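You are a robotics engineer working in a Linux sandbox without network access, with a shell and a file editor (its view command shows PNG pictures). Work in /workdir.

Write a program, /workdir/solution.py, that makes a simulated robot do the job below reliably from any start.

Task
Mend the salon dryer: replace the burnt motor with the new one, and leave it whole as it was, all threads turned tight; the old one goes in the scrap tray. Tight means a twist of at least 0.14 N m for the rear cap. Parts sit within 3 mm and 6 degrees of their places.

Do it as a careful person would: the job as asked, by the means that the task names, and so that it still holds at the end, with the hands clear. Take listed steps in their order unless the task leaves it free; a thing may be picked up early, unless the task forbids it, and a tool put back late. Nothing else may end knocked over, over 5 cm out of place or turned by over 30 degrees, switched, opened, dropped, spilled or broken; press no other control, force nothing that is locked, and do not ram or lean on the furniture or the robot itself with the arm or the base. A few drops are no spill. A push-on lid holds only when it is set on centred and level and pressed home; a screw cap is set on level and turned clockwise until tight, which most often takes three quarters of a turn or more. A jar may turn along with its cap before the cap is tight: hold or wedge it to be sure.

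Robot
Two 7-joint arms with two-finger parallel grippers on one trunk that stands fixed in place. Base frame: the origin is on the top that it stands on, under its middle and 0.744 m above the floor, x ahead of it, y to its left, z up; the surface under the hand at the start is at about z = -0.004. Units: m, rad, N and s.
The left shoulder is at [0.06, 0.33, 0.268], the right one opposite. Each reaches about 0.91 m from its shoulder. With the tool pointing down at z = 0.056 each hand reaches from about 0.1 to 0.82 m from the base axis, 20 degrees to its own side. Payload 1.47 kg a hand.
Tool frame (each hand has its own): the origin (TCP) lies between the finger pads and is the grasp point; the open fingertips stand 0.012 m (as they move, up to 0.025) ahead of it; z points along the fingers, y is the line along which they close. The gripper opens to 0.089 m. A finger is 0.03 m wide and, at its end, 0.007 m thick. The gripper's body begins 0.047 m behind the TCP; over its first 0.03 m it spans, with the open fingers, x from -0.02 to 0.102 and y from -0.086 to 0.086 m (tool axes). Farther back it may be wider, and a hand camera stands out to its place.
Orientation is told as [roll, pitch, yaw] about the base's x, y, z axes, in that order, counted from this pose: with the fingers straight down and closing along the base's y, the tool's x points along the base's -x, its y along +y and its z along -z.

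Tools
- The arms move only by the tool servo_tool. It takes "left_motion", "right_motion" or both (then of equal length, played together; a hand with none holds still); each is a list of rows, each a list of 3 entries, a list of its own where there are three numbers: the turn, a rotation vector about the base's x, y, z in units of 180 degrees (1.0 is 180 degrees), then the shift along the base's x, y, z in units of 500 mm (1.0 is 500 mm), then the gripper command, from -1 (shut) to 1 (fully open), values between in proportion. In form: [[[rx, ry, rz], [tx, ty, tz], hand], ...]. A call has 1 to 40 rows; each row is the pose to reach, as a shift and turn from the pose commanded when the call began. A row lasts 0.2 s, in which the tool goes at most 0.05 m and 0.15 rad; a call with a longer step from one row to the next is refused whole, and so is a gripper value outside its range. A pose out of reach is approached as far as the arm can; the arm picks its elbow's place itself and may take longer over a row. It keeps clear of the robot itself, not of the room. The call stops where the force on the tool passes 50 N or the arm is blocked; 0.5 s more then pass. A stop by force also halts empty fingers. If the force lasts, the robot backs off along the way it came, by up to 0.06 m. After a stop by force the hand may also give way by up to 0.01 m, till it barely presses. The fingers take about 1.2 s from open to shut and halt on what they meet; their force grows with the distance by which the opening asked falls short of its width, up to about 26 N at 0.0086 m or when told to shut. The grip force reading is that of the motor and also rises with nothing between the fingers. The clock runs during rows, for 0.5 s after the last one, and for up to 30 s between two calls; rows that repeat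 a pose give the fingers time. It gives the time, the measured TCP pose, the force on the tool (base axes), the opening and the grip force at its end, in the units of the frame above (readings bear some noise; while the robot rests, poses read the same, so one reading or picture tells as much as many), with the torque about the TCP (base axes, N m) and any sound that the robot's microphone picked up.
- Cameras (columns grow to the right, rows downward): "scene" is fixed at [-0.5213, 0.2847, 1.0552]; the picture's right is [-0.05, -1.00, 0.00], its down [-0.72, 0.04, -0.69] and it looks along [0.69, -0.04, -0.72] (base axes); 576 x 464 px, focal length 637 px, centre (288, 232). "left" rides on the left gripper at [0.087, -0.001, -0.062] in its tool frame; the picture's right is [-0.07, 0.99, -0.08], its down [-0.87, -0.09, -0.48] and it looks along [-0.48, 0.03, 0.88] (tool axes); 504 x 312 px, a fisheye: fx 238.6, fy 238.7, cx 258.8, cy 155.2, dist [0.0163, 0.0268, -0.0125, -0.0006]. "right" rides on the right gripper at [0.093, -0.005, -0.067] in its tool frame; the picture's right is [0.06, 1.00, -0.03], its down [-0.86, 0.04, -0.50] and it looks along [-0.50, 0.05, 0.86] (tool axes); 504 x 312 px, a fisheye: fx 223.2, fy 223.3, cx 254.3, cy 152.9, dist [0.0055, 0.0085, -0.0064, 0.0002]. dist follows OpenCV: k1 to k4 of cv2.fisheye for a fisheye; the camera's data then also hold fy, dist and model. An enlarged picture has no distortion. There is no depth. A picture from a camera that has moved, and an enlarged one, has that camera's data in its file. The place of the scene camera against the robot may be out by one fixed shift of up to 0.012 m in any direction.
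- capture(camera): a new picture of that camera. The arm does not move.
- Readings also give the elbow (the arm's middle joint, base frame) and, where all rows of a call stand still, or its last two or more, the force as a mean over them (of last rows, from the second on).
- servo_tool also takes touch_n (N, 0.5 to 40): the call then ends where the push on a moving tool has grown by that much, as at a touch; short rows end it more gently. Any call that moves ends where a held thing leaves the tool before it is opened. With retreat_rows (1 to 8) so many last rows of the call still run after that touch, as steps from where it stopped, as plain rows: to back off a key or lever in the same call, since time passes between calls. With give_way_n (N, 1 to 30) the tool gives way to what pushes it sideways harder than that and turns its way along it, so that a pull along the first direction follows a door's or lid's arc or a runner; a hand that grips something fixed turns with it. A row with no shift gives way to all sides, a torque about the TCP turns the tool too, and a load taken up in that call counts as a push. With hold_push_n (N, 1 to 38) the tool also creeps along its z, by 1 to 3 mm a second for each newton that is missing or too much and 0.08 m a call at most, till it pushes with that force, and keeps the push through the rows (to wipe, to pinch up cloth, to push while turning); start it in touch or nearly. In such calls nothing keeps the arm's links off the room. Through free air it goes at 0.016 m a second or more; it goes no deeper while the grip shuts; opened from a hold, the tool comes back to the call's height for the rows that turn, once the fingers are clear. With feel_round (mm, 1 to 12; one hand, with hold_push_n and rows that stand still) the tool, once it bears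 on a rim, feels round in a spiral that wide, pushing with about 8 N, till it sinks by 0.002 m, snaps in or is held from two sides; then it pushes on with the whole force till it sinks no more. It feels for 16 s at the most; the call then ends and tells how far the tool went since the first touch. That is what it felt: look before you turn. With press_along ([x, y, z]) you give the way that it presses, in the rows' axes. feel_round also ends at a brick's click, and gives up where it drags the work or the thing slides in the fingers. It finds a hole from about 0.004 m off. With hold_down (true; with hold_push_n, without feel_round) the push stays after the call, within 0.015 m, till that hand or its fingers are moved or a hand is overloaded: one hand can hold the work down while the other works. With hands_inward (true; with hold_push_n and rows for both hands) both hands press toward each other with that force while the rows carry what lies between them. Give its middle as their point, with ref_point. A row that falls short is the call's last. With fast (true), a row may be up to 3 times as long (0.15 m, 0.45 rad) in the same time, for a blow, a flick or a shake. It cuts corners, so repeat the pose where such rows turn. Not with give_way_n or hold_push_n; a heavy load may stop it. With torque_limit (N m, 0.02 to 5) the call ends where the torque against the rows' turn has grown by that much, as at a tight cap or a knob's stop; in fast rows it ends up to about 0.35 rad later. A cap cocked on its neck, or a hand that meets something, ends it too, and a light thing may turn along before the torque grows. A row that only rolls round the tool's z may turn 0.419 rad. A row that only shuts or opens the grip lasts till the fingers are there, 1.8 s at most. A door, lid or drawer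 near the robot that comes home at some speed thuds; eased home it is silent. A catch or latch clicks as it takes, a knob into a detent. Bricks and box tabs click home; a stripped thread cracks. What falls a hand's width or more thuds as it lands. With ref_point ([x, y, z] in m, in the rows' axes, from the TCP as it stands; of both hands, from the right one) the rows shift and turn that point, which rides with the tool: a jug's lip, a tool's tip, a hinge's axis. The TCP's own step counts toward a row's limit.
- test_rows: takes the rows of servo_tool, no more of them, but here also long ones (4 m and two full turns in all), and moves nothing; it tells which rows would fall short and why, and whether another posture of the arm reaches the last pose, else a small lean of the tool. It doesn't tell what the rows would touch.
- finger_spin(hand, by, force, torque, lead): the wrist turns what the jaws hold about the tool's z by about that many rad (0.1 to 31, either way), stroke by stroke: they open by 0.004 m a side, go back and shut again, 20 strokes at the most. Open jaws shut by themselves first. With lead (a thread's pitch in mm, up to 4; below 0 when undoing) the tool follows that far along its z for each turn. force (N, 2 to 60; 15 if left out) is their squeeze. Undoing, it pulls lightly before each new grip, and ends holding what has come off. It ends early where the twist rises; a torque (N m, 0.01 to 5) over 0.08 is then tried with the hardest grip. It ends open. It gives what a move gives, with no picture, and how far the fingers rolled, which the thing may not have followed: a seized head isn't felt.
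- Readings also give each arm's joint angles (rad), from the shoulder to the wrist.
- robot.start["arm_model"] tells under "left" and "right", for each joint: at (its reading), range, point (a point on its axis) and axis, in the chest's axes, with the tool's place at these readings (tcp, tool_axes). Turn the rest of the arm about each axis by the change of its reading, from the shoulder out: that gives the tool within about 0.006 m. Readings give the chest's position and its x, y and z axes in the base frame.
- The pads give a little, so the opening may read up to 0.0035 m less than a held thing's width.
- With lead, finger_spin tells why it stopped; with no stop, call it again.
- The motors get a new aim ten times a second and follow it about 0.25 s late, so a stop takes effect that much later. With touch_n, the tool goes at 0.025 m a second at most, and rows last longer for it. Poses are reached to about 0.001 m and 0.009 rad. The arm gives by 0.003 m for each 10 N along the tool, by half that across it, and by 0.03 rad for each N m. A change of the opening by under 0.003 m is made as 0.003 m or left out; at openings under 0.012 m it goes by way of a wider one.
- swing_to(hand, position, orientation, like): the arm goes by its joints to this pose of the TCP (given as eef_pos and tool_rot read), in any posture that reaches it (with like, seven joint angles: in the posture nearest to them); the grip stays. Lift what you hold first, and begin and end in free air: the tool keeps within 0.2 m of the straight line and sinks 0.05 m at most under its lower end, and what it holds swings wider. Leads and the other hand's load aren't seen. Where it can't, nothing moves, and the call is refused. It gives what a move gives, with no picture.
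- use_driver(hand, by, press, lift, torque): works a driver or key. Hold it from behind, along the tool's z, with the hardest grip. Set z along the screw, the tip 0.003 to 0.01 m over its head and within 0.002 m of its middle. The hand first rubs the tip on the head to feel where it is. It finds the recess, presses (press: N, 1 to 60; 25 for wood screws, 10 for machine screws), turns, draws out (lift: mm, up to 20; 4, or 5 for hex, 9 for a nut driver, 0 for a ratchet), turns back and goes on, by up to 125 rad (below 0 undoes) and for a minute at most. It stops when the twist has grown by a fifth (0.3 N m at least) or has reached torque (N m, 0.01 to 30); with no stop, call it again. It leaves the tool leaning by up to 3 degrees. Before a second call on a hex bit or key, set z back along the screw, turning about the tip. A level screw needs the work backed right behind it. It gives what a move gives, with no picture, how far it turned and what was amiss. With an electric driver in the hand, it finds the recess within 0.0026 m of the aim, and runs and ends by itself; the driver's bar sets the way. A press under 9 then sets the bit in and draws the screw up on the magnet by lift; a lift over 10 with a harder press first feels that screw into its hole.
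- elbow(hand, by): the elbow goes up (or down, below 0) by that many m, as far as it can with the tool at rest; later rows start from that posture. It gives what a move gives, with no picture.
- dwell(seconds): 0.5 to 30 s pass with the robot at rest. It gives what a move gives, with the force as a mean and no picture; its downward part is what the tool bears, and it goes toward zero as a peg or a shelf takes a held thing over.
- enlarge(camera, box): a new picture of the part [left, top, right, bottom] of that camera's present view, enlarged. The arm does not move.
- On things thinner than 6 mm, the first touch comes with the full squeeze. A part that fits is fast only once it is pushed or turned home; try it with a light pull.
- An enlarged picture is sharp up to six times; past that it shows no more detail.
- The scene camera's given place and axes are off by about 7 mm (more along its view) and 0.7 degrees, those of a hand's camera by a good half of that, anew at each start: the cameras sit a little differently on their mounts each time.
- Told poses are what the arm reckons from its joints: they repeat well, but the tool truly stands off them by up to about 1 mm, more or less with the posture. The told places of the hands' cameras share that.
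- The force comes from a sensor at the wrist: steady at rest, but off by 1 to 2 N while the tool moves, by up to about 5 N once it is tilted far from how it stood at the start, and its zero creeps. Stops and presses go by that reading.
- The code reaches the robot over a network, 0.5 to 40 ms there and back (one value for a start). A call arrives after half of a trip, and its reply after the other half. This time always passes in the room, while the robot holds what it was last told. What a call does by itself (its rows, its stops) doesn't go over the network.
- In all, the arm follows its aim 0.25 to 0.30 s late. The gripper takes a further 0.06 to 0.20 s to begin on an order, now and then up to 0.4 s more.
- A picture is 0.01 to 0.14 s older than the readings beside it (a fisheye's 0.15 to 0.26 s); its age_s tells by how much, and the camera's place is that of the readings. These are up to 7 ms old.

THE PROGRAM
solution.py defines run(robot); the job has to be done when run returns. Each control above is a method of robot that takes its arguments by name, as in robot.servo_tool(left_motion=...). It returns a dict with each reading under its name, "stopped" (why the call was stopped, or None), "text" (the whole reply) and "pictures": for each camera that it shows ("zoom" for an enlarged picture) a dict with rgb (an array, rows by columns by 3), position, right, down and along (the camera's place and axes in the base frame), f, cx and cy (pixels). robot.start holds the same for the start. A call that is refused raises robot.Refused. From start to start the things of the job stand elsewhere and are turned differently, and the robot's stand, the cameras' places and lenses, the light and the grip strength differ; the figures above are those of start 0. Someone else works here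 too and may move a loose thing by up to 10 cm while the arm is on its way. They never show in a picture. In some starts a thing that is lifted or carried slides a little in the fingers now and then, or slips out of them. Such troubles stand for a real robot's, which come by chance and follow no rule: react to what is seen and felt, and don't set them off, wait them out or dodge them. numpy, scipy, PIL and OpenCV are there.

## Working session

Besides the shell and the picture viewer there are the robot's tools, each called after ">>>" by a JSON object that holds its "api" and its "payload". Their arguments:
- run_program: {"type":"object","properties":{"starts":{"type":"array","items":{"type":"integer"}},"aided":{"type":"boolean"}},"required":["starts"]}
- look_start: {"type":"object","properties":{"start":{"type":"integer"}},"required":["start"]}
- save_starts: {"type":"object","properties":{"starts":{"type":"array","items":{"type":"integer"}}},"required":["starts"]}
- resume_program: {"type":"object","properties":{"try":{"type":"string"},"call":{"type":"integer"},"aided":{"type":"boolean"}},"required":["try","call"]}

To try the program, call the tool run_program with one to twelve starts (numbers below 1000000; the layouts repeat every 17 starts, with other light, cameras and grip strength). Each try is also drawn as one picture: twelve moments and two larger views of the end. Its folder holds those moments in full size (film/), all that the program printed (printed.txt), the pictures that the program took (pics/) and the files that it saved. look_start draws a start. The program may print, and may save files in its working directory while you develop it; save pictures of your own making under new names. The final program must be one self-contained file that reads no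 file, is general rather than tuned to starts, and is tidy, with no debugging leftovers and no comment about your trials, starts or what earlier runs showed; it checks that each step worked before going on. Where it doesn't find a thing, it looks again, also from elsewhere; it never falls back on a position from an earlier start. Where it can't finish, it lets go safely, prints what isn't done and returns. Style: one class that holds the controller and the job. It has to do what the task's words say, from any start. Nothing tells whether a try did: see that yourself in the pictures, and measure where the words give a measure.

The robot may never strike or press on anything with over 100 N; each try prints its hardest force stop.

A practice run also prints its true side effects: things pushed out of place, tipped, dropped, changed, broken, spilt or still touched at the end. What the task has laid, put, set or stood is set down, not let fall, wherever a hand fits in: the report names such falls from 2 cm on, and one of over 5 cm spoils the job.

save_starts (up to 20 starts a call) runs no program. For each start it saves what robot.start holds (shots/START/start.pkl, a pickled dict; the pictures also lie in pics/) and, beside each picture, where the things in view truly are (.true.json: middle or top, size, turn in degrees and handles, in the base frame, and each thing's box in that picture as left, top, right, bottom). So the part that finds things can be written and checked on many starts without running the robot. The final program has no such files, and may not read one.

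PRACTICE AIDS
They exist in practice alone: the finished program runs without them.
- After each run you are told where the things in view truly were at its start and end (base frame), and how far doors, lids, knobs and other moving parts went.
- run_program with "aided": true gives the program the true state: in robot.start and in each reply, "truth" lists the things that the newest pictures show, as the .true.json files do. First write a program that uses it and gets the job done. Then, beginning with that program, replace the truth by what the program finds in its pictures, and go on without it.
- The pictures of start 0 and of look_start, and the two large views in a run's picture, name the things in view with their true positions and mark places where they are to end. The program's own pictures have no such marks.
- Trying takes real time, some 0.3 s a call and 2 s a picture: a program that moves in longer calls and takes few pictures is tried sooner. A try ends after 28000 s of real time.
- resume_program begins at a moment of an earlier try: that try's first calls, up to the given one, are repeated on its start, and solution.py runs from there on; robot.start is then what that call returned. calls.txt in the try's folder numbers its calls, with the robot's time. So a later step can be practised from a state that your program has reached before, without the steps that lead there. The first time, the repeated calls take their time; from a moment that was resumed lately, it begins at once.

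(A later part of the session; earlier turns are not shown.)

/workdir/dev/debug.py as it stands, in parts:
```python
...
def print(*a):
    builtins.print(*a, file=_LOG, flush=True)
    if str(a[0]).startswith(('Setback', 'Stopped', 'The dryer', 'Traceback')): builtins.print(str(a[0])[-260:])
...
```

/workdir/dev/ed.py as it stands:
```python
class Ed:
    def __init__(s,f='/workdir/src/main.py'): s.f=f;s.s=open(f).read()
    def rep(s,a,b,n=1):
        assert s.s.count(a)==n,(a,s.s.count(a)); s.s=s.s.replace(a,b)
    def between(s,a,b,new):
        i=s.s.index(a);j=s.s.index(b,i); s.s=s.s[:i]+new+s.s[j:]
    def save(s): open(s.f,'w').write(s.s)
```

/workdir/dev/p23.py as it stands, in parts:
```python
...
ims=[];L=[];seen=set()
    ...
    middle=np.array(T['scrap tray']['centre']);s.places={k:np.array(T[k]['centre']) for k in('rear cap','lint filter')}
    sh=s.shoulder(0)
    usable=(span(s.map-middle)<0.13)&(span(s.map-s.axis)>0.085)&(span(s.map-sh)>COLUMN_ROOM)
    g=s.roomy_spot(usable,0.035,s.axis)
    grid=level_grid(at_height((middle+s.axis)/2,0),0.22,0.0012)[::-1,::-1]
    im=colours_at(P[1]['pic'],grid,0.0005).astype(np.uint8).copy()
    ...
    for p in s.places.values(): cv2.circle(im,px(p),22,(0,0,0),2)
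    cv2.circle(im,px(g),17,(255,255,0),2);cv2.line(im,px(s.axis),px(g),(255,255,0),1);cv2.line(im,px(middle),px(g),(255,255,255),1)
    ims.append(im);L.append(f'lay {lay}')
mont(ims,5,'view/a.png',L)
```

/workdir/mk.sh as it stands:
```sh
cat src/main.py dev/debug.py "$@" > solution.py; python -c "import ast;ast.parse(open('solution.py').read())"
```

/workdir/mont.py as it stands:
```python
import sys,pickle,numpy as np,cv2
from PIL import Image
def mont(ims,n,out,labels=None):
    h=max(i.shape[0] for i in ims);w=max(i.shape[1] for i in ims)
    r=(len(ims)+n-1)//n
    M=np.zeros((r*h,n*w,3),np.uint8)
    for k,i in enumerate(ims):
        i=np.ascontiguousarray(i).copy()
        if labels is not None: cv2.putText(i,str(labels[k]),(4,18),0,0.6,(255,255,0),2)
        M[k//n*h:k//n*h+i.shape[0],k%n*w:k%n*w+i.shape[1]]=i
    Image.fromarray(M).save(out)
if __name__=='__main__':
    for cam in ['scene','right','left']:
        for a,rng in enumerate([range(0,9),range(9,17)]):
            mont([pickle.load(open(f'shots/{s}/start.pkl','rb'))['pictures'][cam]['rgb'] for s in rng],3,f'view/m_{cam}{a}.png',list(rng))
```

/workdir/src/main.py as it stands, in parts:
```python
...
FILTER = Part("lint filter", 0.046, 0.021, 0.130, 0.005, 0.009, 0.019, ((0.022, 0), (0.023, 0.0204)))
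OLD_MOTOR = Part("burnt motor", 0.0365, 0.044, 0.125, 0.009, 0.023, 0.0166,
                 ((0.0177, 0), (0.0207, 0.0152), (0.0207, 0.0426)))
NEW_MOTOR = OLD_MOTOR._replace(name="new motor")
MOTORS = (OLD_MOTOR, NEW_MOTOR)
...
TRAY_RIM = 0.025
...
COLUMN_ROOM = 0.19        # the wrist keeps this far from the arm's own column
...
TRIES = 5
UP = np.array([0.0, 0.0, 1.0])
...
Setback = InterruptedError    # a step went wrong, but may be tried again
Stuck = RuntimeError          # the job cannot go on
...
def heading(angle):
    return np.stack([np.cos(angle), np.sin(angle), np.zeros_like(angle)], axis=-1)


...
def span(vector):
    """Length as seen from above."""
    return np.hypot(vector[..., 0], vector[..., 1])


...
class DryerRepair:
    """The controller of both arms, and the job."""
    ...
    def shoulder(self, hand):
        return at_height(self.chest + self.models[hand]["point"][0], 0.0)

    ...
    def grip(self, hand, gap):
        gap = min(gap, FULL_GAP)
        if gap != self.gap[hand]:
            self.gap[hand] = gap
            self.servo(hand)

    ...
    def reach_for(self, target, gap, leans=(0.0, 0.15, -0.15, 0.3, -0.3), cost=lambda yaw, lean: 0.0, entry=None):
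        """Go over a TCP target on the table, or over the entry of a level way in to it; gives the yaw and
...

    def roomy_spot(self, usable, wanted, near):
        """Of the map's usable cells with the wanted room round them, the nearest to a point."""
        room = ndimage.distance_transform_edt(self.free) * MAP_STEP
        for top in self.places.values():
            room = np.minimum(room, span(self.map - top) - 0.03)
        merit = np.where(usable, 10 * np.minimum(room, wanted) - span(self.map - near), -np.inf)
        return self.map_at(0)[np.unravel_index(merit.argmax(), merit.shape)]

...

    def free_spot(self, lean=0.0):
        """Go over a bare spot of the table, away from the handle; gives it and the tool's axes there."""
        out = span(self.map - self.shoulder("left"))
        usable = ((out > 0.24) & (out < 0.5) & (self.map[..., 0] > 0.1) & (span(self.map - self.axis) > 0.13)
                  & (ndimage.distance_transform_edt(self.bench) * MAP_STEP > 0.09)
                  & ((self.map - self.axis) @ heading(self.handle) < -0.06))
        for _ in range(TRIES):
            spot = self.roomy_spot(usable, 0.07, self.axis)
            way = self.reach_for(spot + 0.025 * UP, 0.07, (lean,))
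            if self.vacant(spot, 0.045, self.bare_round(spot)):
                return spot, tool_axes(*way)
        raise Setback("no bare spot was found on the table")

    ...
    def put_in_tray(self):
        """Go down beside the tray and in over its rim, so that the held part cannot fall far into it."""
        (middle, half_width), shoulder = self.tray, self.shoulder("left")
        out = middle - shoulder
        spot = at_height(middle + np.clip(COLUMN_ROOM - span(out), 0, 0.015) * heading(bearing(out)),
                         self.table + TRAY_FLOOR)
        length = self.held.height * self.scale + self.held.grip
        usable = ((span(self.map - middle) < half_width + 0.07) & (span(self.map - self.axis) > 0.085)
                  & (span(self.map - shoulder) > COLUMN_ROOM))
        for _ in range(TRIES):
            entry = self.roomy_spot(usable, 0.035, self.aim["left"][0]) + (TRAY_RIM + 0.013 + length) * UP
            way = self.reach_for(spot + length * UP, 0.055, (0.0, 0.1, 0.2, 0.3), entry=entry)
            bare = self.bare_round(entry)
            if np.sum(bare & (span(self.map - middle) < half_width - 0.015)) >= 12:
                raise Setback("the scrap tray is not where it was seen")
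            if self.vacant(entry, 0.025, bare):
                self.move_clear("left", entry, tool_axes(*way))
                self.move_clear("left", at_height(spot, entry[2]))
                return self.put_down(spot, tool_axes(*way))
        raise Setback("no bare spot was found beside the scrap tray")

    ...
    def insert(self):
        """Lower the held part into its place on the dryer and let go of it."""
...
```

View /workdir/view/a.png

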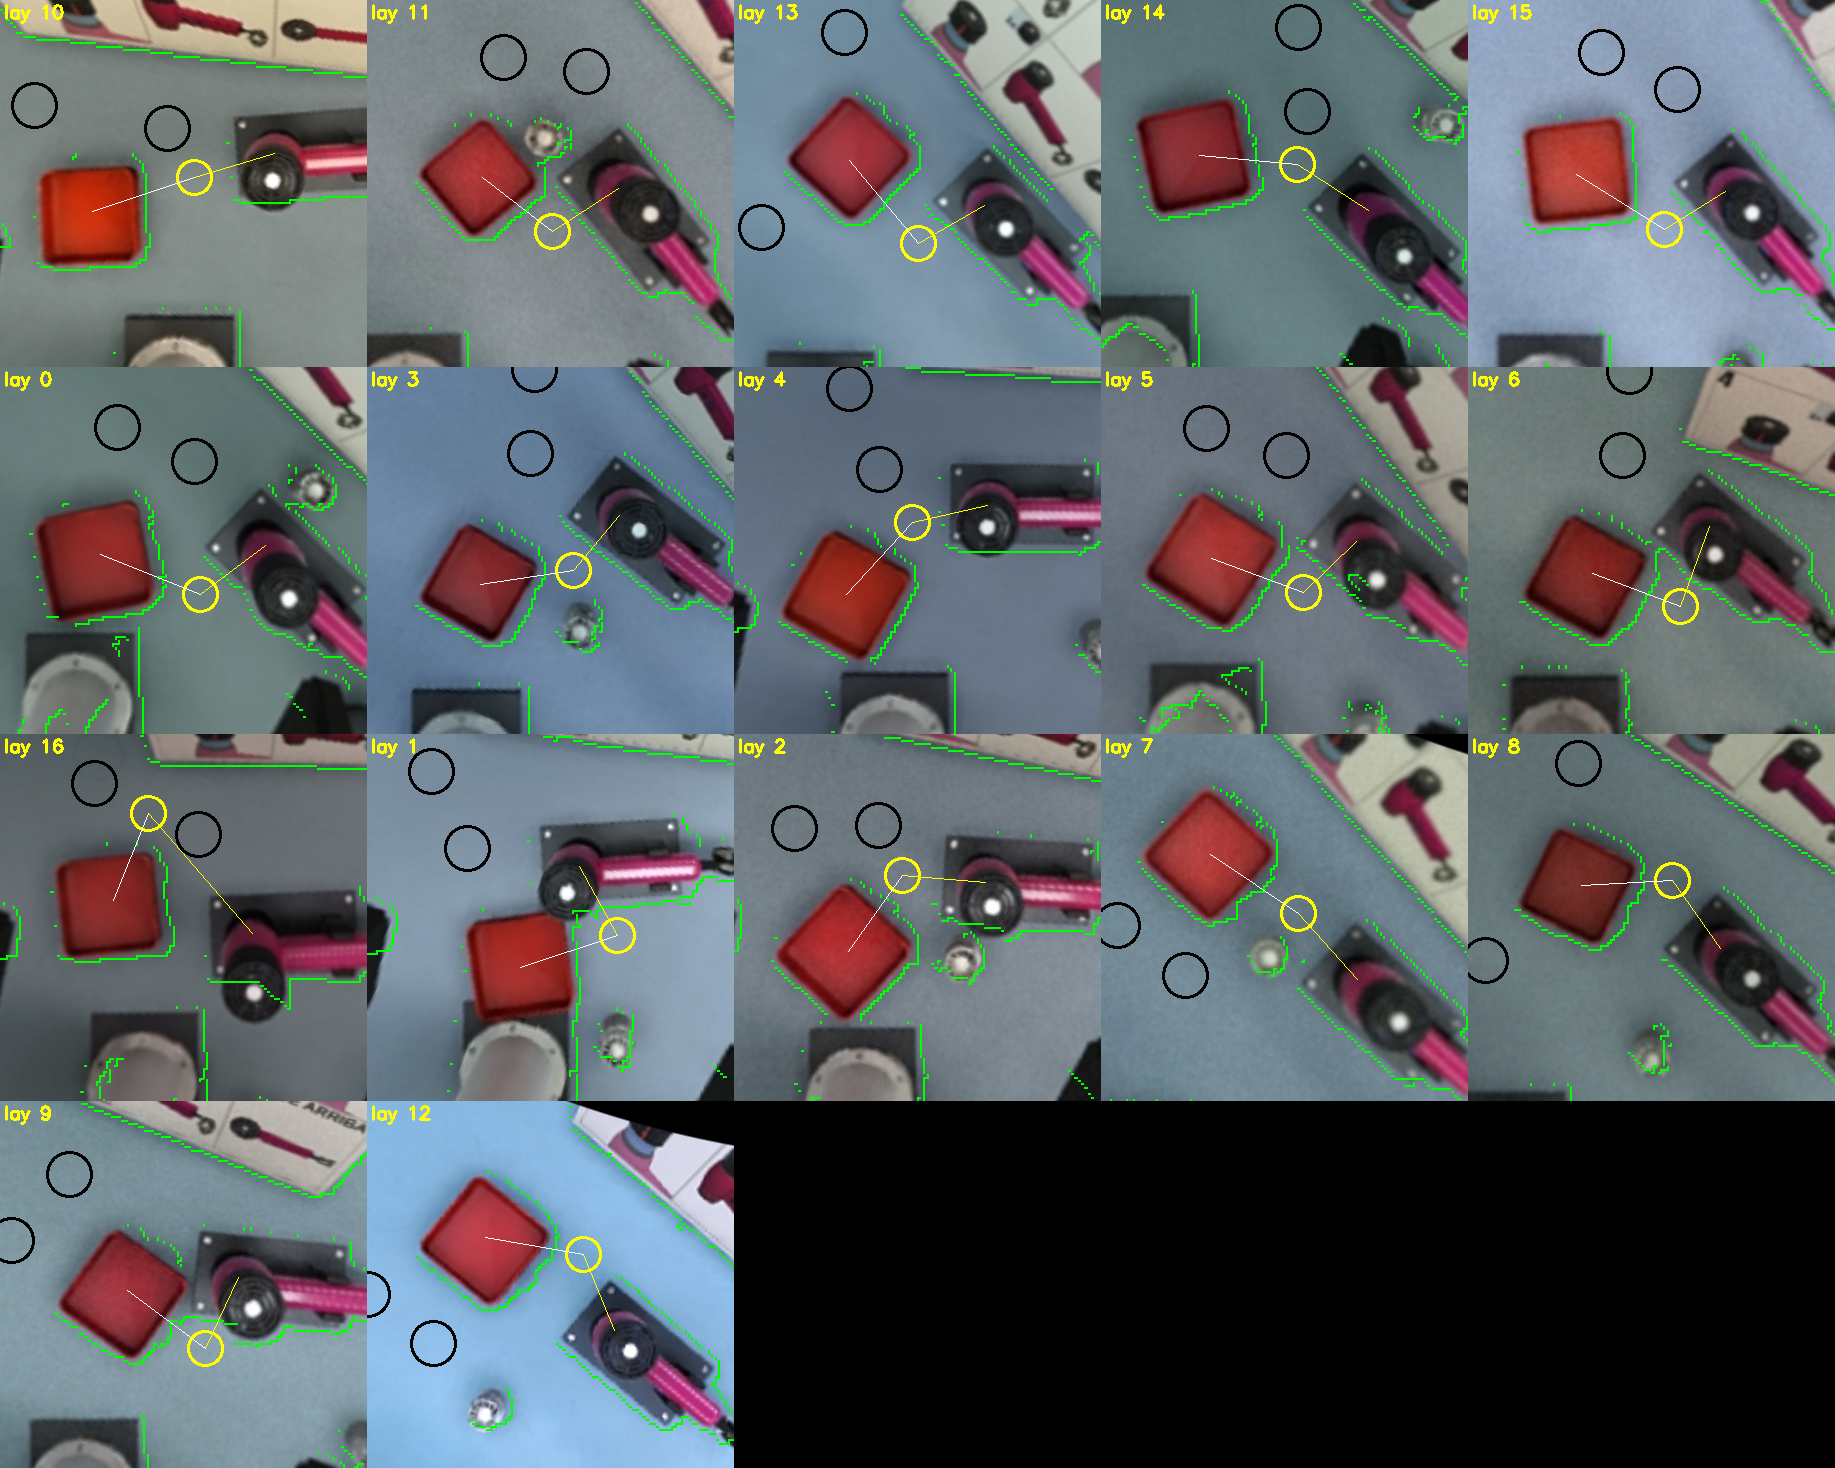

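```bash
cd /workdir && cat > /tmp/e.py <<'E'
import sys;sys.path.insert(0,'dev')
from ed import Ed
e=Ed()
e.rep('''    def free_spot(self, lean=0.0):
''','''    def tray_entry(self):
        """A bare spot beside the tray, on the way from the dryer and away from its handle."""
        middle, half_width = self.tray
        usable = ((span(self.map - middle) < half_width + 0.07) & (span(self.map - self.shoulder("left")) > COLUMN_ROOM)
                  & (span(self.map - self.axis) > 0.085) & ((self.map - self.axis) @ heading(self.handle) < -0.02))
        return self.roomy_spot(usable, 0.035)

    def free_spot(self, lean=0.0):
''')
e.rep('''    def roomy_spot(self, usable, wanted, near):
        """Of the map's usable cells with the wanted room round them, the nearest to a point."""''','''    def roomy_spot(self, usable, wanted):
        """Of the map's usable cells with the wanted room round them, the nearest to the dryer."""''')
e.rep('span(self.map - near), -np.inf)','span(self.map - self.axis), -np.inf)')
e.rep('''                  & ((self.map - self.axis) @ heading(self.handle) < -0.06))''','''                  & ((self.map - self.axis) @ heading(self.handle) < -0.06)
                  & (span(self.map - self.tray_entry()) > 0.08))''')
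e.rep('self.roomy_spot(usable, 0.07, self.axis)','self.roomy_spot(usable, 0.07)')
e.rep('''        (middle, half_width), shoulder = self.tray, self.shoulder("left")
        out = middle - shoulder
''','''        middle, half_width = self.tray
        out = middle - self.shoulder("left")
''')
e.between('''        usable = ((span(self.map - middle) < half_width + 0.07) & (span(self.map - self.axis) > 0.085)
''','''            way = self.reach_for(spot + length''','''        for _ in range(TRIES):
            entry = self.tray_entry() + (TRAY_RIM + 0.013 + length) * UP
''')
e.save()
E
python /tmp/e.py
python - <<'E'
s=open('/workdir/dev/p23.py').read()
a=s.index("    sh=s.shoulder(0)");b=s.index("    grid=level_grid")
s=s[:a]+'''    s.tray=(middle,0.06);s.handle=np.radians(float(re.search(r'handle (\\S+)',log)[1]));s.places={}
    s.reach_for=lambda *a:(0,0);s.bare_round=lambda *a:s.map[...,0]>-9
    for k in 'ab': s.places[k]=s.free_spot()[0]
    g=s.tray_entry();third=s.free_spot()[0]
'''+s[b:].replace("    ims.append","    cv2.circle(im,px(third),17,(0,0,255),1)\n    ims.append").replace('0.22,0.0012','0.28,0.0016').replace('/0.0012','/0.0016').replace(',22,',',17,').replace('px(g),17','px(g),13')
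open('/workdir/dev/p23.py','w').write(s)
E
python dev/p23.py 'runs/039*' 'runs/031*' 'runs/030*'
```

```text
(no output)
```

View /workdir/view/a.png

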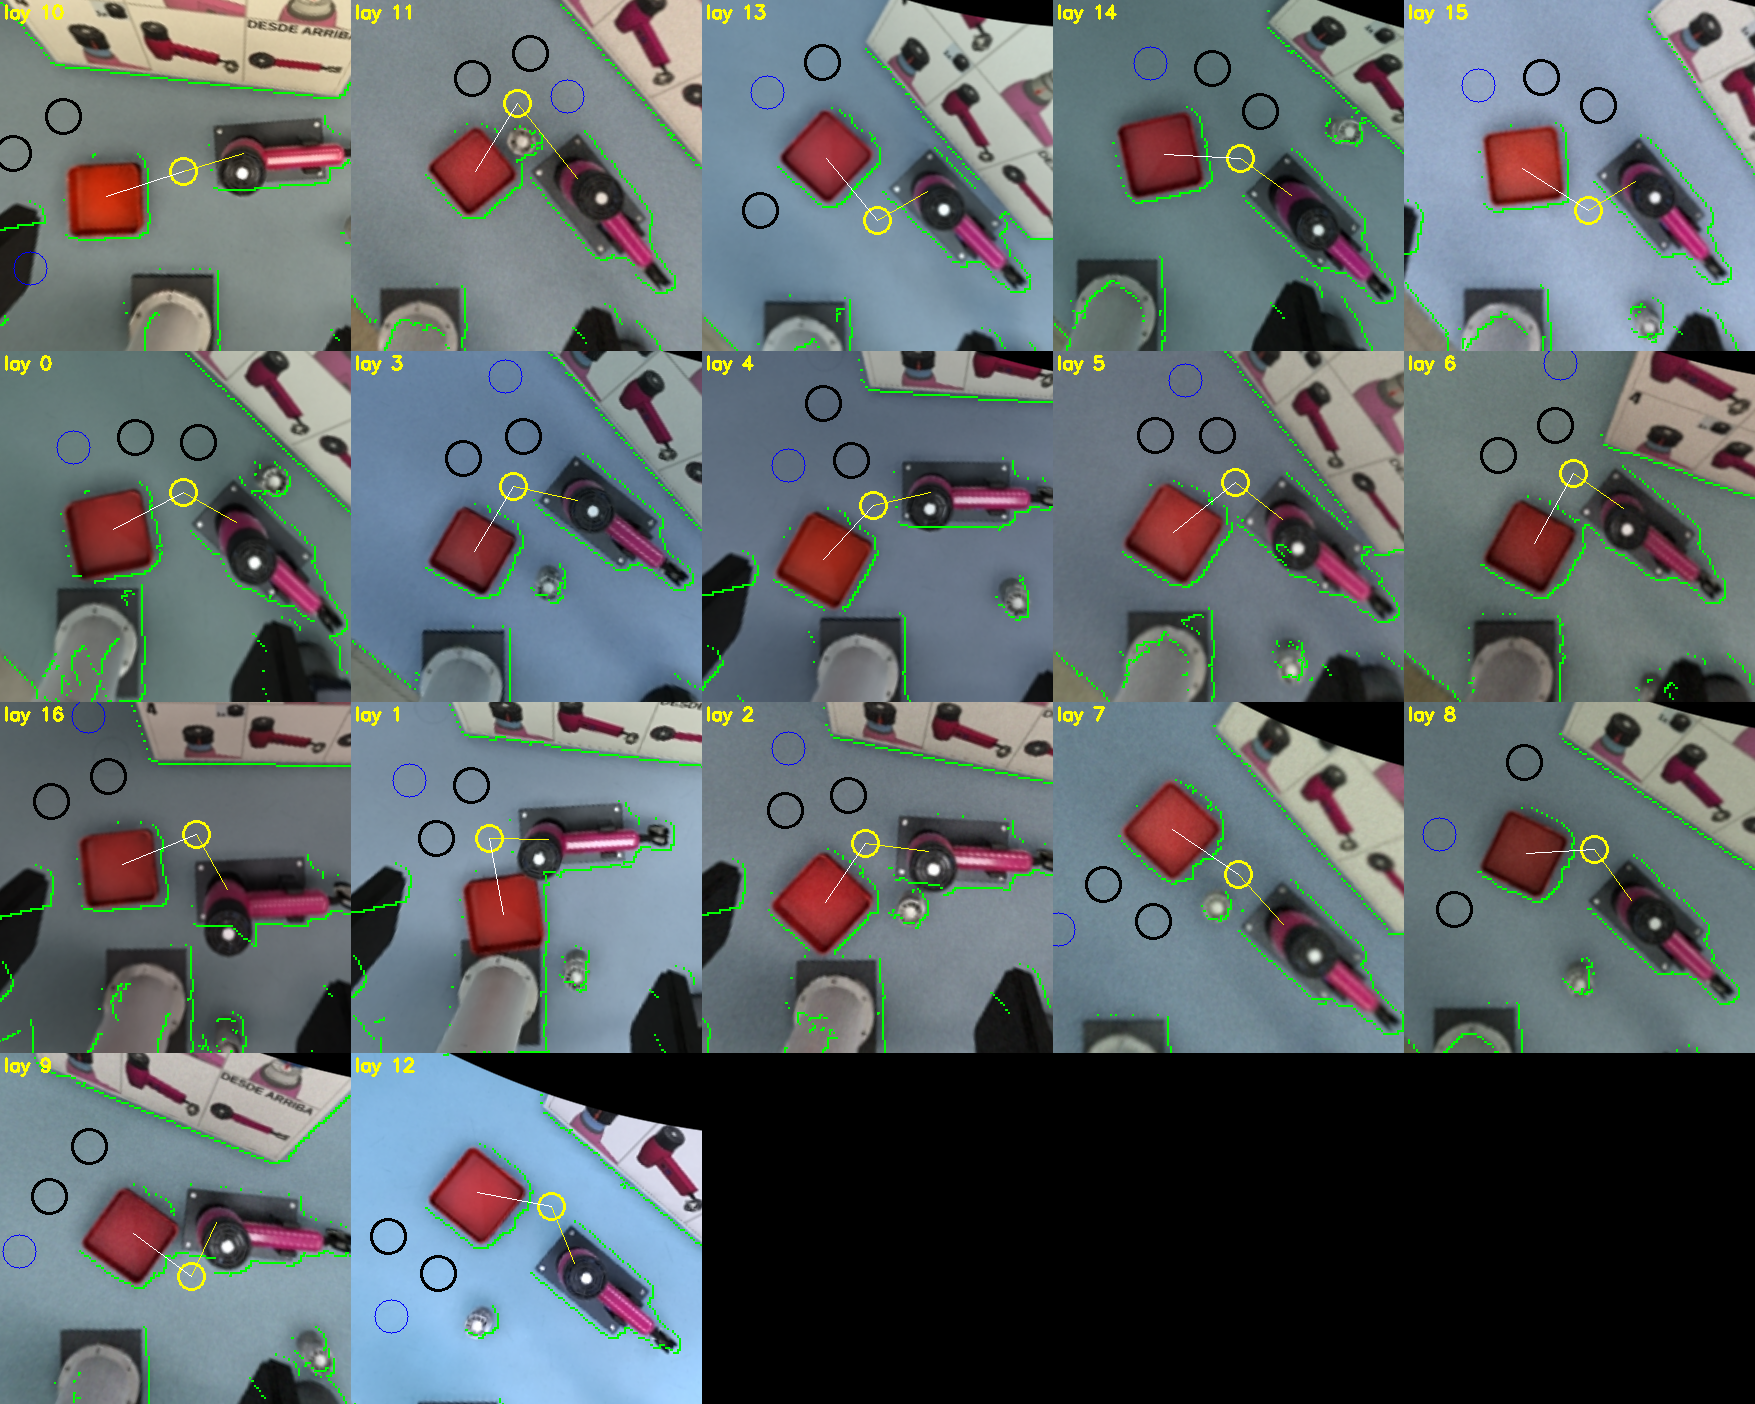

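```bash
cd /workdir && cat > /tmp/e.py <<'E'
import sys;sys.path.insert(0,'dev')
from ed import Ed
e=Ed()
e.rep('''@ heading(self.handle) < -0.02))''','''@ heading(self.handle) < -0.005))''')
e.rep('''        length = self.held.height * self.scale + self.held.grip
''','''        length = self.held.height * self.scale + self.held.grip
        clearance = NEW_MOTOR.height * self.scale + 0.004      # over the rim and any part that stands by it
''')
e.rep('(TRAY_RIM + 0.013 + length) * UP','(clearance + length) * UP')
e.save()
E
python /tmp/e.py; sh mk.sh
```

```text
(no output)
```

>>> {"api": "run_program", "payload": {"starts": [153,154,155,159,160,162,164,169], "aided": true}}

```text
start 153: the program ran to its end; ended at 534 s after 313 calls; force stops 0; side effects: none; picture: runs/047_start153/film.png
truly, at the start (base frame, m): new motor middle [0.321, 0.059, 0.018], turned -73.0 degrees; lint filter middle [0.247, 0.111, 0.117], turned -133.0 degrees; rear cap middle [0.247, 0.111, 0.116], turned -46.0 degrees; scrap top [0.235, 0.308, 0.0], turned -78.0 degrees; leaflet middle [0.495, 0.006, 0.139], turned -134.0 degrees; salon dryer middle [0.192, 0.053, 0.054], turned -133.0 degrees; scrap tray middle [0.235, 0.308, 0.009], turned -78.0 degrees
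truly, at the end (base frame, m): lint filter middle [0.247, 0.11, 0.118], turned -146.0 degrees; rear cap middle [0.247, 0.111, 0.116], turned -133.0 degrees; burnt motor middle [0.247, 0.305, 0.022], turned -164.0 degrees; scrap top [0.235, 0.308, 0.0], turned -78.0 degrees; salon dryer middle [0.192, 0.053, 0.054], turned -134.0 degrees; leaflet middle [0.495, 0.006, 0.139], turned -134.0 degrees; scrap tray middle [0.235, 0.308, 0.009], turned -78.0 degrees
The dryer is mended.

start 154: the program ran to its end; ended at 557 s after 319 calls; force stops 0; side effects: none; picture: runs/047_start154/film.png
truly, at the start (base frame, m): new motor middle [0.106, 0.205, 0.018], turned 12.0 degrees; lint filter middle [0.313, 0.251, 0.113], turned -86.0 degrees; rear cap middle [0.313, 0.251, 0.112], turned 6.0 degrees; scrap top [0.192, 0.321, 0.001], turned -82.0 degrees; salon dryer middle [0.318, 0.174, 0.052], turned -86.0 degrees; leaflet middle [0.551, 0.165, 0.13], turned -97.0 degrees; scrap tray middle [0.192, 0.321, 0.008], turned -82.0 degrees
truly, at the end (base frame, m): lint filter middle [0.314, 0.25, 0.113], turned -86.0 degrees; rear cap middle [0.314, 0.25, 0.111], turned 160.0 degrees; burnt motor middle [0.209, 0.309, 0.022], turned -156.0 degrees; scrap top [0.192, 0.321, 0.001], turned -82.0 degrees; salon dryer middle [0.318, 0.174, 0.052], turned -87.0 degrees; leaflet middle [0.551, 0.165, 0.13], turned -97.0 degrees; scrap tray middle [0.192, 0.321, 0.008], turned -82.0 degrees
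The dryer is mended.

start 155: the program ran to its end; ended at 562 s after 325 calls; force stops 0; side effects: none; picture: runs/047_start155/film.png
truly, at the start (base frame, m): new motor middle [0.233, 0.208, 0.02], turned -109.0 degrees; lint filter middle [0.322, 0.18, 0.12], turned -93.0 degrees; rear cap middle [0.322, 0.18, 0.118], turned -93.0 degrees; scrap top [0.24, 0.346, 0.001], turned -43.0 degrees; leaflet middle [0.56, 0.103, 0.133], turned -102.0 degrees; salon dryer middle [0.317, 0.099, 0.055], turned -93.0 degrees; scrap tray middle [0.24, 0.346, 0.011], turned -43.0 degrees
truly, at the end (base frame, m): lint filter middle [0.323, 0.179, 0.12], turned -173.0 degrees; rear cap middle [0.323, 0.179, 0.118], turned 86.0 degrees; burnt motor middle [0.249, 0.34, 0.024], turned -107.0 degrees; scrap top [0.24, 0.346, 0.001], turned -43.0 degrees; salon dryer middle [0.317, 0.099, 0.055], turned -94.0 degrees; leaflet middle [0.56, 0.103, 0.133], turned -102.0 degrees; scrap tray middle [0.24, 0.346, 0.011], turned -43.0 degrees
The dryer is mended.

start 159: the program ran to its end; ended at 589 s after 366 calls; force stops 0; side effects: none; picture: runs/047_start159/film.png
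truly, at the start (base frame, m): new motor middle [0.036, 0.107, 0.012], turned 162.0 degrees; lint filter middle [0.323, 0.16, 0.107], turned -129.0 degrees; rear cap middle [0.323, 0.16, 0.106], turned -129.0 degrees; scrap top [0.267, 0.302, -0.005], turned -119.0 degrees; leaflet middle [0.454, -0.052, 0.128], turned -109.0 degrees; salon dryer middle [0.275, 0.101, 0.046], turned -129.0 degrees; scrap tray middle [0.267, 0.302, 0.004], turned -119.0 degrees
truly, at the end (base frame, m): lint filter middle [0.323, 0.159, 0.107], turned -164.0 degrees; rear cap middle [0.323, 0.16, 0.106], turned 94.0 degrees; burnt motor middle [0.265, 0.303, 0.016], turned -140.0 degrees; scrap top [0.267, 0.302, -0.005], turned -119.0 degrees; salon dryer middle [0.274, 0.101, 0.046], turned -130.0 degrees; leaflet middle [0.454, -0.052, 0.128], turned -109.0 degrees; scrap tray middle [0.267, 0.302, 0.004], turned -119.0 degrees
The dryer is mended.

start 160: the program ran to its end; ended at 550 s after 319 calls; force stops 0; side effects: none; picture: runs/047_start160/film.png
truly, at the start (base frame, m): new motor middle [0.327, 0.182, 0.016], turned 70.0 degrees; lint filter middle [0.291, 0.073, 0.117], turned -132.0 degrees; rear cap middle [0.291, 0.073, 0.116], turned 36.0 degrees; scrap top [0.442, 0.25, -0.002], turned -133.0 degrees; leaflet middle [0.507, -0.036, 0.13], turned -139.0 degrees; salon dryer middle [0.237, 0.013, 0.052], turned -132.0 degrees; scrap tray middle [0.442, 0.25, 0.006], turned -133.0 degrees
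truly, at the end (base frame, m): lint filter middle [0.291, 0.072, 0.117], turned -52.0 degrees; rear cap middle [0.291, 0.073, 0.115], turned 170.0 degrees; burnt motor middle [0.441, 0.251, 0.02], turned 170.0 degrees; scrap top [0.442, 0.25, -0.002], turned -133.0 degrees; salon dryer middle [0.237, 0.013, 0.052], turned -133.0 degrees; leaflet middle [0.507, -0.036, 0.13], turned -139.0 degrees; scrap tray middle [0.442, 0.25, 0.006], turned -133.0 degrees
The dryer is mended.

start 162: the program ran to its end; ended at 575 s after 336 calls; force stops 0; side effects: none; picture: runs/047_start162/film.png
truly, at the start (base frame, m): new motor middle [0.115, -0.006, 0.019], turned -85.0 degrees; lint filter middle [0.313, 0.145, 0.12], turned -96.0 degrees; rear cap middle [0.313, 0.145, 0.118], turned -96.0 degrees; scrap top [0.296, 0.278, 0.001], turned -126.0 degrees; salon dryer middle [0.304, 0.064, 0.055], turned -96.0 degrees; leaflet middle [0.574, 0.199, 0.126], turned -113.0 degrees; scrap tray middle [0.296, 0.278, 0.009], turned -126.0 degrees
truly, at the end (base frame, m): lint filter middle [0.313, 0.144, 0.12], turned -108.0 degrees; rear cap middle [0.313, 0.145, 0.118], turned 84.0 degrees; burnt motor middle [0.299, 0.278, 0.023], turned -170.0 degrees; scrap top [0.296, 0.278, 0.001], turned -126.0 degrees; salon dryer middle [0.304, 0.064, 0.055], turned -97.0 degrees; scrap tray middle [0.296, 0.278, 0.009], turned -126.0 degrees; leaflet middle [0.574, 0.199, 0.126], turned -113.0 degrees
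The dryer is mended.

start 164: the program ran to its end; ended at 540 s after 315 calls; force stops 0; side effects: none; picture: runs/047_start164/film.png
truly, at the start (base frame, m): new motor middle [0.383, 0.164, 0.021], turned -89.0 degrees; lint filter middle [0.323, 0.078, 0.121], turned -141.0 degrees; rear cap middle [0.323, 0.078, 0.121], turned 27.0 degrees; scrap top [0.335, 0.241, 0.002], turned -141.0 degrees; salon dryer middle [0.26, 0.027, 0.056], turned -141.0 degrees; scrap tray middle [0.335, 0.241, 0.011], turned -141.0 degrees; leaflet middle [0.571, -0.074, 0.142], turned -140.0 degrees
truly, at the end (base frame, m): lint filter middle [0.323, 0.077, 0.121], turned -141.0 degrees; rear cap middle [0.323, 0.077, 0.119], turned -79.0 degrees; burnt motor middle [0.335, 0.244, 0.025], turned -81.0 degrees; scrap top [0.335, 0.241, 0.002], turned -141.0 degrees; salon dryer middle [0.26, 0.027, 0.057], turned -142.0 degrees; scrap tray middle [0.335, 0.241, 0.011], turned -141.0 degrees; leaflet middle [0.571, -0.074, 0.142], turned -140.0 degrees
The dryer is mended.

start 169: the program ran to its end; ended at 597 s after 344 calls; force stops 0; side effects: none; picture: runs/047_start169/film.png
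truly, at the start (base frame, m): new motor middle [0.012, 0.199, 0.021], turned -126.0 degrees; lint filter middle [0.234, 0.199, 0.119], turned -88.0 degrees; rear cap middle [0.234, 0.199, 0.119], turned 88.0 degrees; scrap top [0.275, 0.366, 0.002], turned -84.0 degrees; leaflet middle [0.533, 0.109, 0.126], turned -91.0 degrees; salon dryer middle [0.237, 0.12, 0.056], turned -88.0 degrees; scrap tray middle [0.275, 0.366, 0.011], turned -84.0 degrees
truly, at the end (base frame, m): lint filter middle [0.235, 0.199, 0.12], turned -88.0 degrees; rear cap middle [0.235, 0.199, 0.118], turned -51.0 degrees; burnt motor middle [0.279, 0.367, 0.025], turned -169.0 degrees; scrap top [0.275, 0.366, 0.002], turned -84.0 degrees; salon dryer middle [0.237, 0.119, 0.056], turned -88.0 degrees; scrap tray middle [0.275, 0.366, 0.011], turned -84.0 degrees; leaflet middle [0.533, 0.109, 0.126], turned -91.0 degrees
The dryer is mended.
```

```bash
cd /workdir && for r in runs/047*; do echo "== $r  tests-short $(grep -c 'TEST' $r/log.txt) refused $(grep -c REFUSED $r/log.txt) entry-tries $(grep -c 'carry<reach_for<put_in_tray' $r/log.txt)"; grep "SIGHT new motor" $r/log.txt | tail -1 | cut -c1-160; done; grep -A14 "draw_up<take_off<scrap" runs/047_start154/log.txt | cut -c1-200; grep TEST runs/047*/log.txt | cut -c1-220 | head -20; grep "swing<go_over\|carry" runs/047_start169/log.txt | cut -c1-130
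```

```text
== runs/047_start153  tests-short 0 refused 0 entry-tries 1
SIGHT new motor [0.2469 0.1109 0.1236] -> [0.2466 0.1097 0.1236] TRUE [0.246, 0.11, 0.1] top 0.123 tilt 0 yaw -25.0
== runs/047_start154  tests-short 0 refused 0 entry-tries 1
SIGHT new motor [0.313  0.2504 0.118 ] -> [0.3145 0.2497 0.118 ] TRUE [0.314, 0.25, 0.096] top 0.118 tilt 0 yaw 177.0
== runs/047_start155  tests-short 0 refused 0 entry-tries 1
SIGHT new motor [0.3221 0.1798 0.1251] -> [0.3223 0.1787 0.1251] TRUE [0.323, 0.179, 0.102] top 0.125 tilt 0 yaw 150.0
== runs/047_start159  tests-short 0 refused 0 entry-tries 1
SIGHT new motor [0.3237 0.1595 0.1126] -> [0.3239 0.1589 0.1126] TRUE [0.323, 0.16, 0.09] top 0.112 tilt 0 yaw -52.0
== runs/047_start160  tests-short 0 refused 0 entry-tries 1
SIGHT new motor [0.2908 0.0728 0.123 ] -> [0.2905 0.0717 0.123 ] TRUE [0.291, 0.072, 0.099] top 0.122 tilt 0 yaw 89.0
== runs/047_start162  tests-short 0 refused 0 entry-tries 1
SIGHT new motor [0.3132 0.1452 0.1245] -> [0.3133 0.1438 0.1245] TRUE [0.313, 0.144, 0.102] top 0.125 tilt 0 yaw 131.0
== runs/047_start164  tests-short 0 refused 0 entry-tries 1
SIGHT new motor [0.3227 0.0781 0.1271] -> [0.3222 0.0775 0.1271] TRUE [0.322, 0.077, 0.103] top 0.126 tilt 0 yaw 22.0
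== runs/047_start169  tests-short 0 refused 0 entry-tries 1
SIGHT new motor [0.2341 0.1987 0.1257] -> [0.2346 0.1983 0.1257] TRUE [0.235, 0.198, 0.102] top 0.124 tilt 0 yaw 121.0
  136 259.6 l draw_up<take_off<scrap_old_motor p[312.6 250.1 161.2] r[-0.002, 0.0, -1.482] F[-0.1, -0.2, -0.3] Tz0.0 g0.0356
  137 260.5 l rise<draw_up<take_off p[312.8 250.3 216.9] r[-0.002, 0.0, -1.482] F[0.3, 0.2, -0.1] Tz0.0 g0.0356
  139 263.2 l carry<reach_for<put_in_tray p[314.7 344.4 216.9] r[0.0, 0.0, -1.127] F[0.1, -0.1, -0.4] Tz0.0 g0.0356
  140 265.9 l swing<try_swing<reach_for p[314.7 343.9 216.7] r[0.0, -0.002, -2.677] F[-0.1, 0.2, -0.2] Tz0.01 g0.0356
REACH [0.2097 0.3091 0.0524] [0.6 0.2]
  144 272.5 l move_clear<put_in_tray<scrap_old_motor p[314.5 344.6  95.2] r[0.003, -0.194, -2.679] F[0.0, 0.2, -0.2] Tz0.01 g0.0356
  145 277.5 l move_clear<put_in_tray<scrap_old_motor p[210.2 309.5  95.4] r[-0.003, -0.205, -2.677] F[0.3, 0.3, -0.1] Tz0.01 g0.0356
  146 278.8 l move_clear<put_down<put_in_tray p[211.6 310.8  77.5] r[-0.003, -0.205, -2.677] F[0.0, 0.0, -0.1] Tz0.0 g0.0356
  147 283.2 l lower<put_down<put_in_tray p[211.9 310.4  56.1] r[-0.003, -0.203, -2.677] F[0.2, 0.0, 0.6] Tz0.0 g0.0356 TOUCH
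  148 284.4 l grip<open_round<put_down p[211.8 310.4  56.1] r[-0.003, -0.203, -2.677] F[0.4, 0.1, 0.3] Tz0.0 g0.0516
   open burnt motor TRUE [0.209, 0.309, 0.022] top 0.043 tilt 0 yaw -156.0
  149 285.2 l rise<put_down<put_in_tray p[211.4 310.   91. ] r[0.0, -0.197, -2.677] F[0.3, 0.0, 0.3] Tz0.0 g0.0516
  150 287.4 l rise<put_down<put_in_tray p[248.3 305.  216.1] r[-0.003, -0.202, -2.677] F[0.1, -0.3, 0.4] Tz-0.02 g0.0516
  151 289.7 r park_right<scrap_old_motor<<module> p[316.3 165.1 443.3] r[0.447, -0.001, -0.293] F[-0.1, 2.0, -0.5] Tz-0.04 g0.0
  152 291.6 r swing<park_right<scrap_old_motor p[ 196.7 -158.4  550.2] r[0.003, -0.002, 0.201] F[0.0, 1.0, -0.4] Tz0.01 g0.0
  49 68.9 l swing<go_over<top_on_dryer p[233.8 199.1 218.8] r[0.002, 0.0, -1.555] F[0.3, -0.4, 0.1] Tz0.0 g0.0
  71 136.4 l carry<reach_for<free_spot p[414.7 380.3 219. ] r[-0.002, 0.0, -0.6] F[0.2, -0.1, 0.1] Tz0.0 g0.0572
  85 178.1 l swing<go_over<top_on_dryer p[233.4 198.7 219.3] r[-0.002, -0.002, -1.557] F[0.2, 0.1, 0.1] Tz0.0 g0.0732
  117 224.2 l carry<reach_for<free_spot p[382.6 476.8 219.1] r[0.002, -0.003, -0.476] F[0.0, -0.2, -0.4] Tz0.0 g0.0464
  126 244.5 l swing<go_over<top_on_dryer p[233.8 199.  219.1] r[0.002, 0.002, -1.554] F[0.2, 0.1, -0.1] Tz0.01 g0.0624
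  137 267.3 l carry<reach_for<put_in_tray p[322.8 252.8 219.1] r[0.005, 0.002, -1.198] F[0.0, -0.3, -1.2] Tz0.01 g0.0372
  150 295.4 l swing<go_over<old_motor_scrapped p[277.9 366.5 218.5] r[-0.002, -0.002, -2.976] F[0.2, -0.3, 0.1] Tz0.01 g0.0532
  196 351.2 l carry<go_over<look_down_on p[235.7 129.3 219.1] r[0.0, 0.0, 1.499] F[-0.1, -0.2, -1.3] Tz0.01 g0.0368
  197 355.3 l swing<go_over<look_down_on p[235.6 128.8 218.7] r[0.0, 0.002, -1.555] F[0.2, -0.5, -1.0] Tz0.01 g0.0368
  201 358.6 l carry<go_over<insert p[233.7 199.  218.5] r[0.004, 0.002, -1.345] F[-0.1, -0.4, -1.1] Tz0.0 g0.0368
  202 359.6 l swing<go_over<insert p[234.2 199.  219. ] r[0.004, 0.003, -1.555] F[0.1, -0.1, -0.9] Tz0.01 g0.0368
  213 380.4 l rise<carry<go_over p[233.7 199.3 218. ] r[0.002, 0.002, -1.553] F[0.1, -0.1, -0.2] Tz0.0 g0.022
  214 381.5 l swing<go_over<look_down_on p[235.2 128.7 219.6] r[0.002, 0.002, -1.555] F[-0.4, 0.2, 0.0] Tz0.01 g0.022
  229 410.2 l carry<go_over<look_down_on p[234.9 128.6 218.5] r[-0.002, 0.001, 2.883] F[0.1, 0.0, -0.2] Tz0.01 g0.0464
  230 413.3 l swing<go_over<look_down_on p[235.2 128.6 218.5] r[0.0, -0.002, -1.553] F[0.1, -0.3, 0.0] Tz0.01 g0.0464
  234 416.6 l carry<go_over<insert p[234.1 199.1 218.5] r[-0.004, 0.002, -1.345] F[0.1, -0.6, -0.2] Tz0.01 g0.0464
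  235 417.7 l swing<go_over<insert p[234.  199.  218.7] r[0.0, 0.002, -1.552] F[0.4, -0.3, -0.3] Tz0.01 g0.0464
  246 437.0 l rise<carry<go_over p[233.5 199.1 218.4] r[0.003, 0.0, -1.55] F[-0.4, -0.4, -0.1] Tz0.0 g0.0316
  247 438.0 l swing<go_over<look_down_on p[235.  128.5 218.5] r[0.002, 0.003, -1.55] F[0.4, -0.1, 0.1] Tz0.01 g0.0316
  262 466.2 l carry<go_over<look_down_on p[234.8 129.1 219.1] r[0.002, 0.002, 2.29] F[-0.1, -0.2, -0.3] Tz0.0 g0.0572
  263 469.9 l swing<go_over<look_down_on p[235.5 128.7 219.1] r[0.004, 0.001, -1.555] F[0.1, -0.5, -0.3] Tz0.01 g0.0572
  267 473.3 l carry<go_over<insert p[233.7 198.9 218.6] r[0.0, -0.004, -1.345] F[-0.1, -0.5, -0.5] Tz0.01 g0.0572
  268 474.4 l swing<go_over<insert p[233.9 198.7 218.4] r[0.0, -0.002, -1.553] F[0.0, -0.4, -0.3] Tz0.0 g0.0572
  300 540.3 l rise<carry<go_over p[234.2 199.2 219.1] r[-0.003, -0.002, -1.885] F[0.1, -0.2, -0.4] Tz0.01 g0.0728
  301 541.5 l swing<go_over<top_on_dryer p[234.  199.1 218.9] r[-0.002, 0.001, -1.55] F[-0.2, -0.4, -0.3] Tz0.0 g0.0728
  334 588.1 l rise<carry<go_over p[233.8 199.5 218.4] r[0.003, 0.0, -3.108] F[-0.1, -0.2, -0.3] Tz0.01 g0.0724
  335 589.9 l swing<go_over<old_motor_scrapped p[278.2 366.4 218.5] r[0.0, 0.0, -2.978] F[-0.3, -0.5, -0.5] Tz0.03 g0.0724
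  340 593.9 l swing<go_over<look_over_work p[234.4 198.5 218.7] r[0.0, 0.0, -2.889] F[0.3, -0.1, -0.3] Tz0.01 g0.0724
```

```bash
cd /workdir && cp src/main.py src/v6.py && cat > dev/x_drop.py <<'E'

DONE = set()
_carry = DryerRepair.carry
def carry(s, point):
    p = s.held
    if p in MOTORS and p not in DONE:
        DONE.add(p); rng = np.random.default_rng(int(s.axis[0] * 1e7) + len(DONE))
        start = s.aim['left'][0]; f = rng.uniform(0.1, 1.0) if p is OLD_MOTOR else rng.uniform(0.2, 1.0)
        _carry(s, start + f * (point - start))
        s.grip('left', 0.046); s.grip('left', 0.0)
        s.robot.capture(camera='left'); s.robot.capture(camera='right')
        t = s.robot.T[p.name]; d = np.array(t['centre']) - s.axis
        builtins.print(f"DROP {p.name} at {span(s.aim['left'][0] - s.axis):.3f} -> r {span(d):.3f} z {t['centre'][2] - s.table:.3f} tilt {t['tilt']}")
        raise Setback('let go')
    _carry(s, point)
DryerRepair.carry = carry
_push = DryerRepair.push_in
def push_in(s, part, b):
    if part is FILTER: raise Stuck('test over, both motors done')
    _push(s, part, b)
DryerRepair.push_in = push_in
E
sh mk.sh dev/x_drop.py
```

```text
(no output)
```

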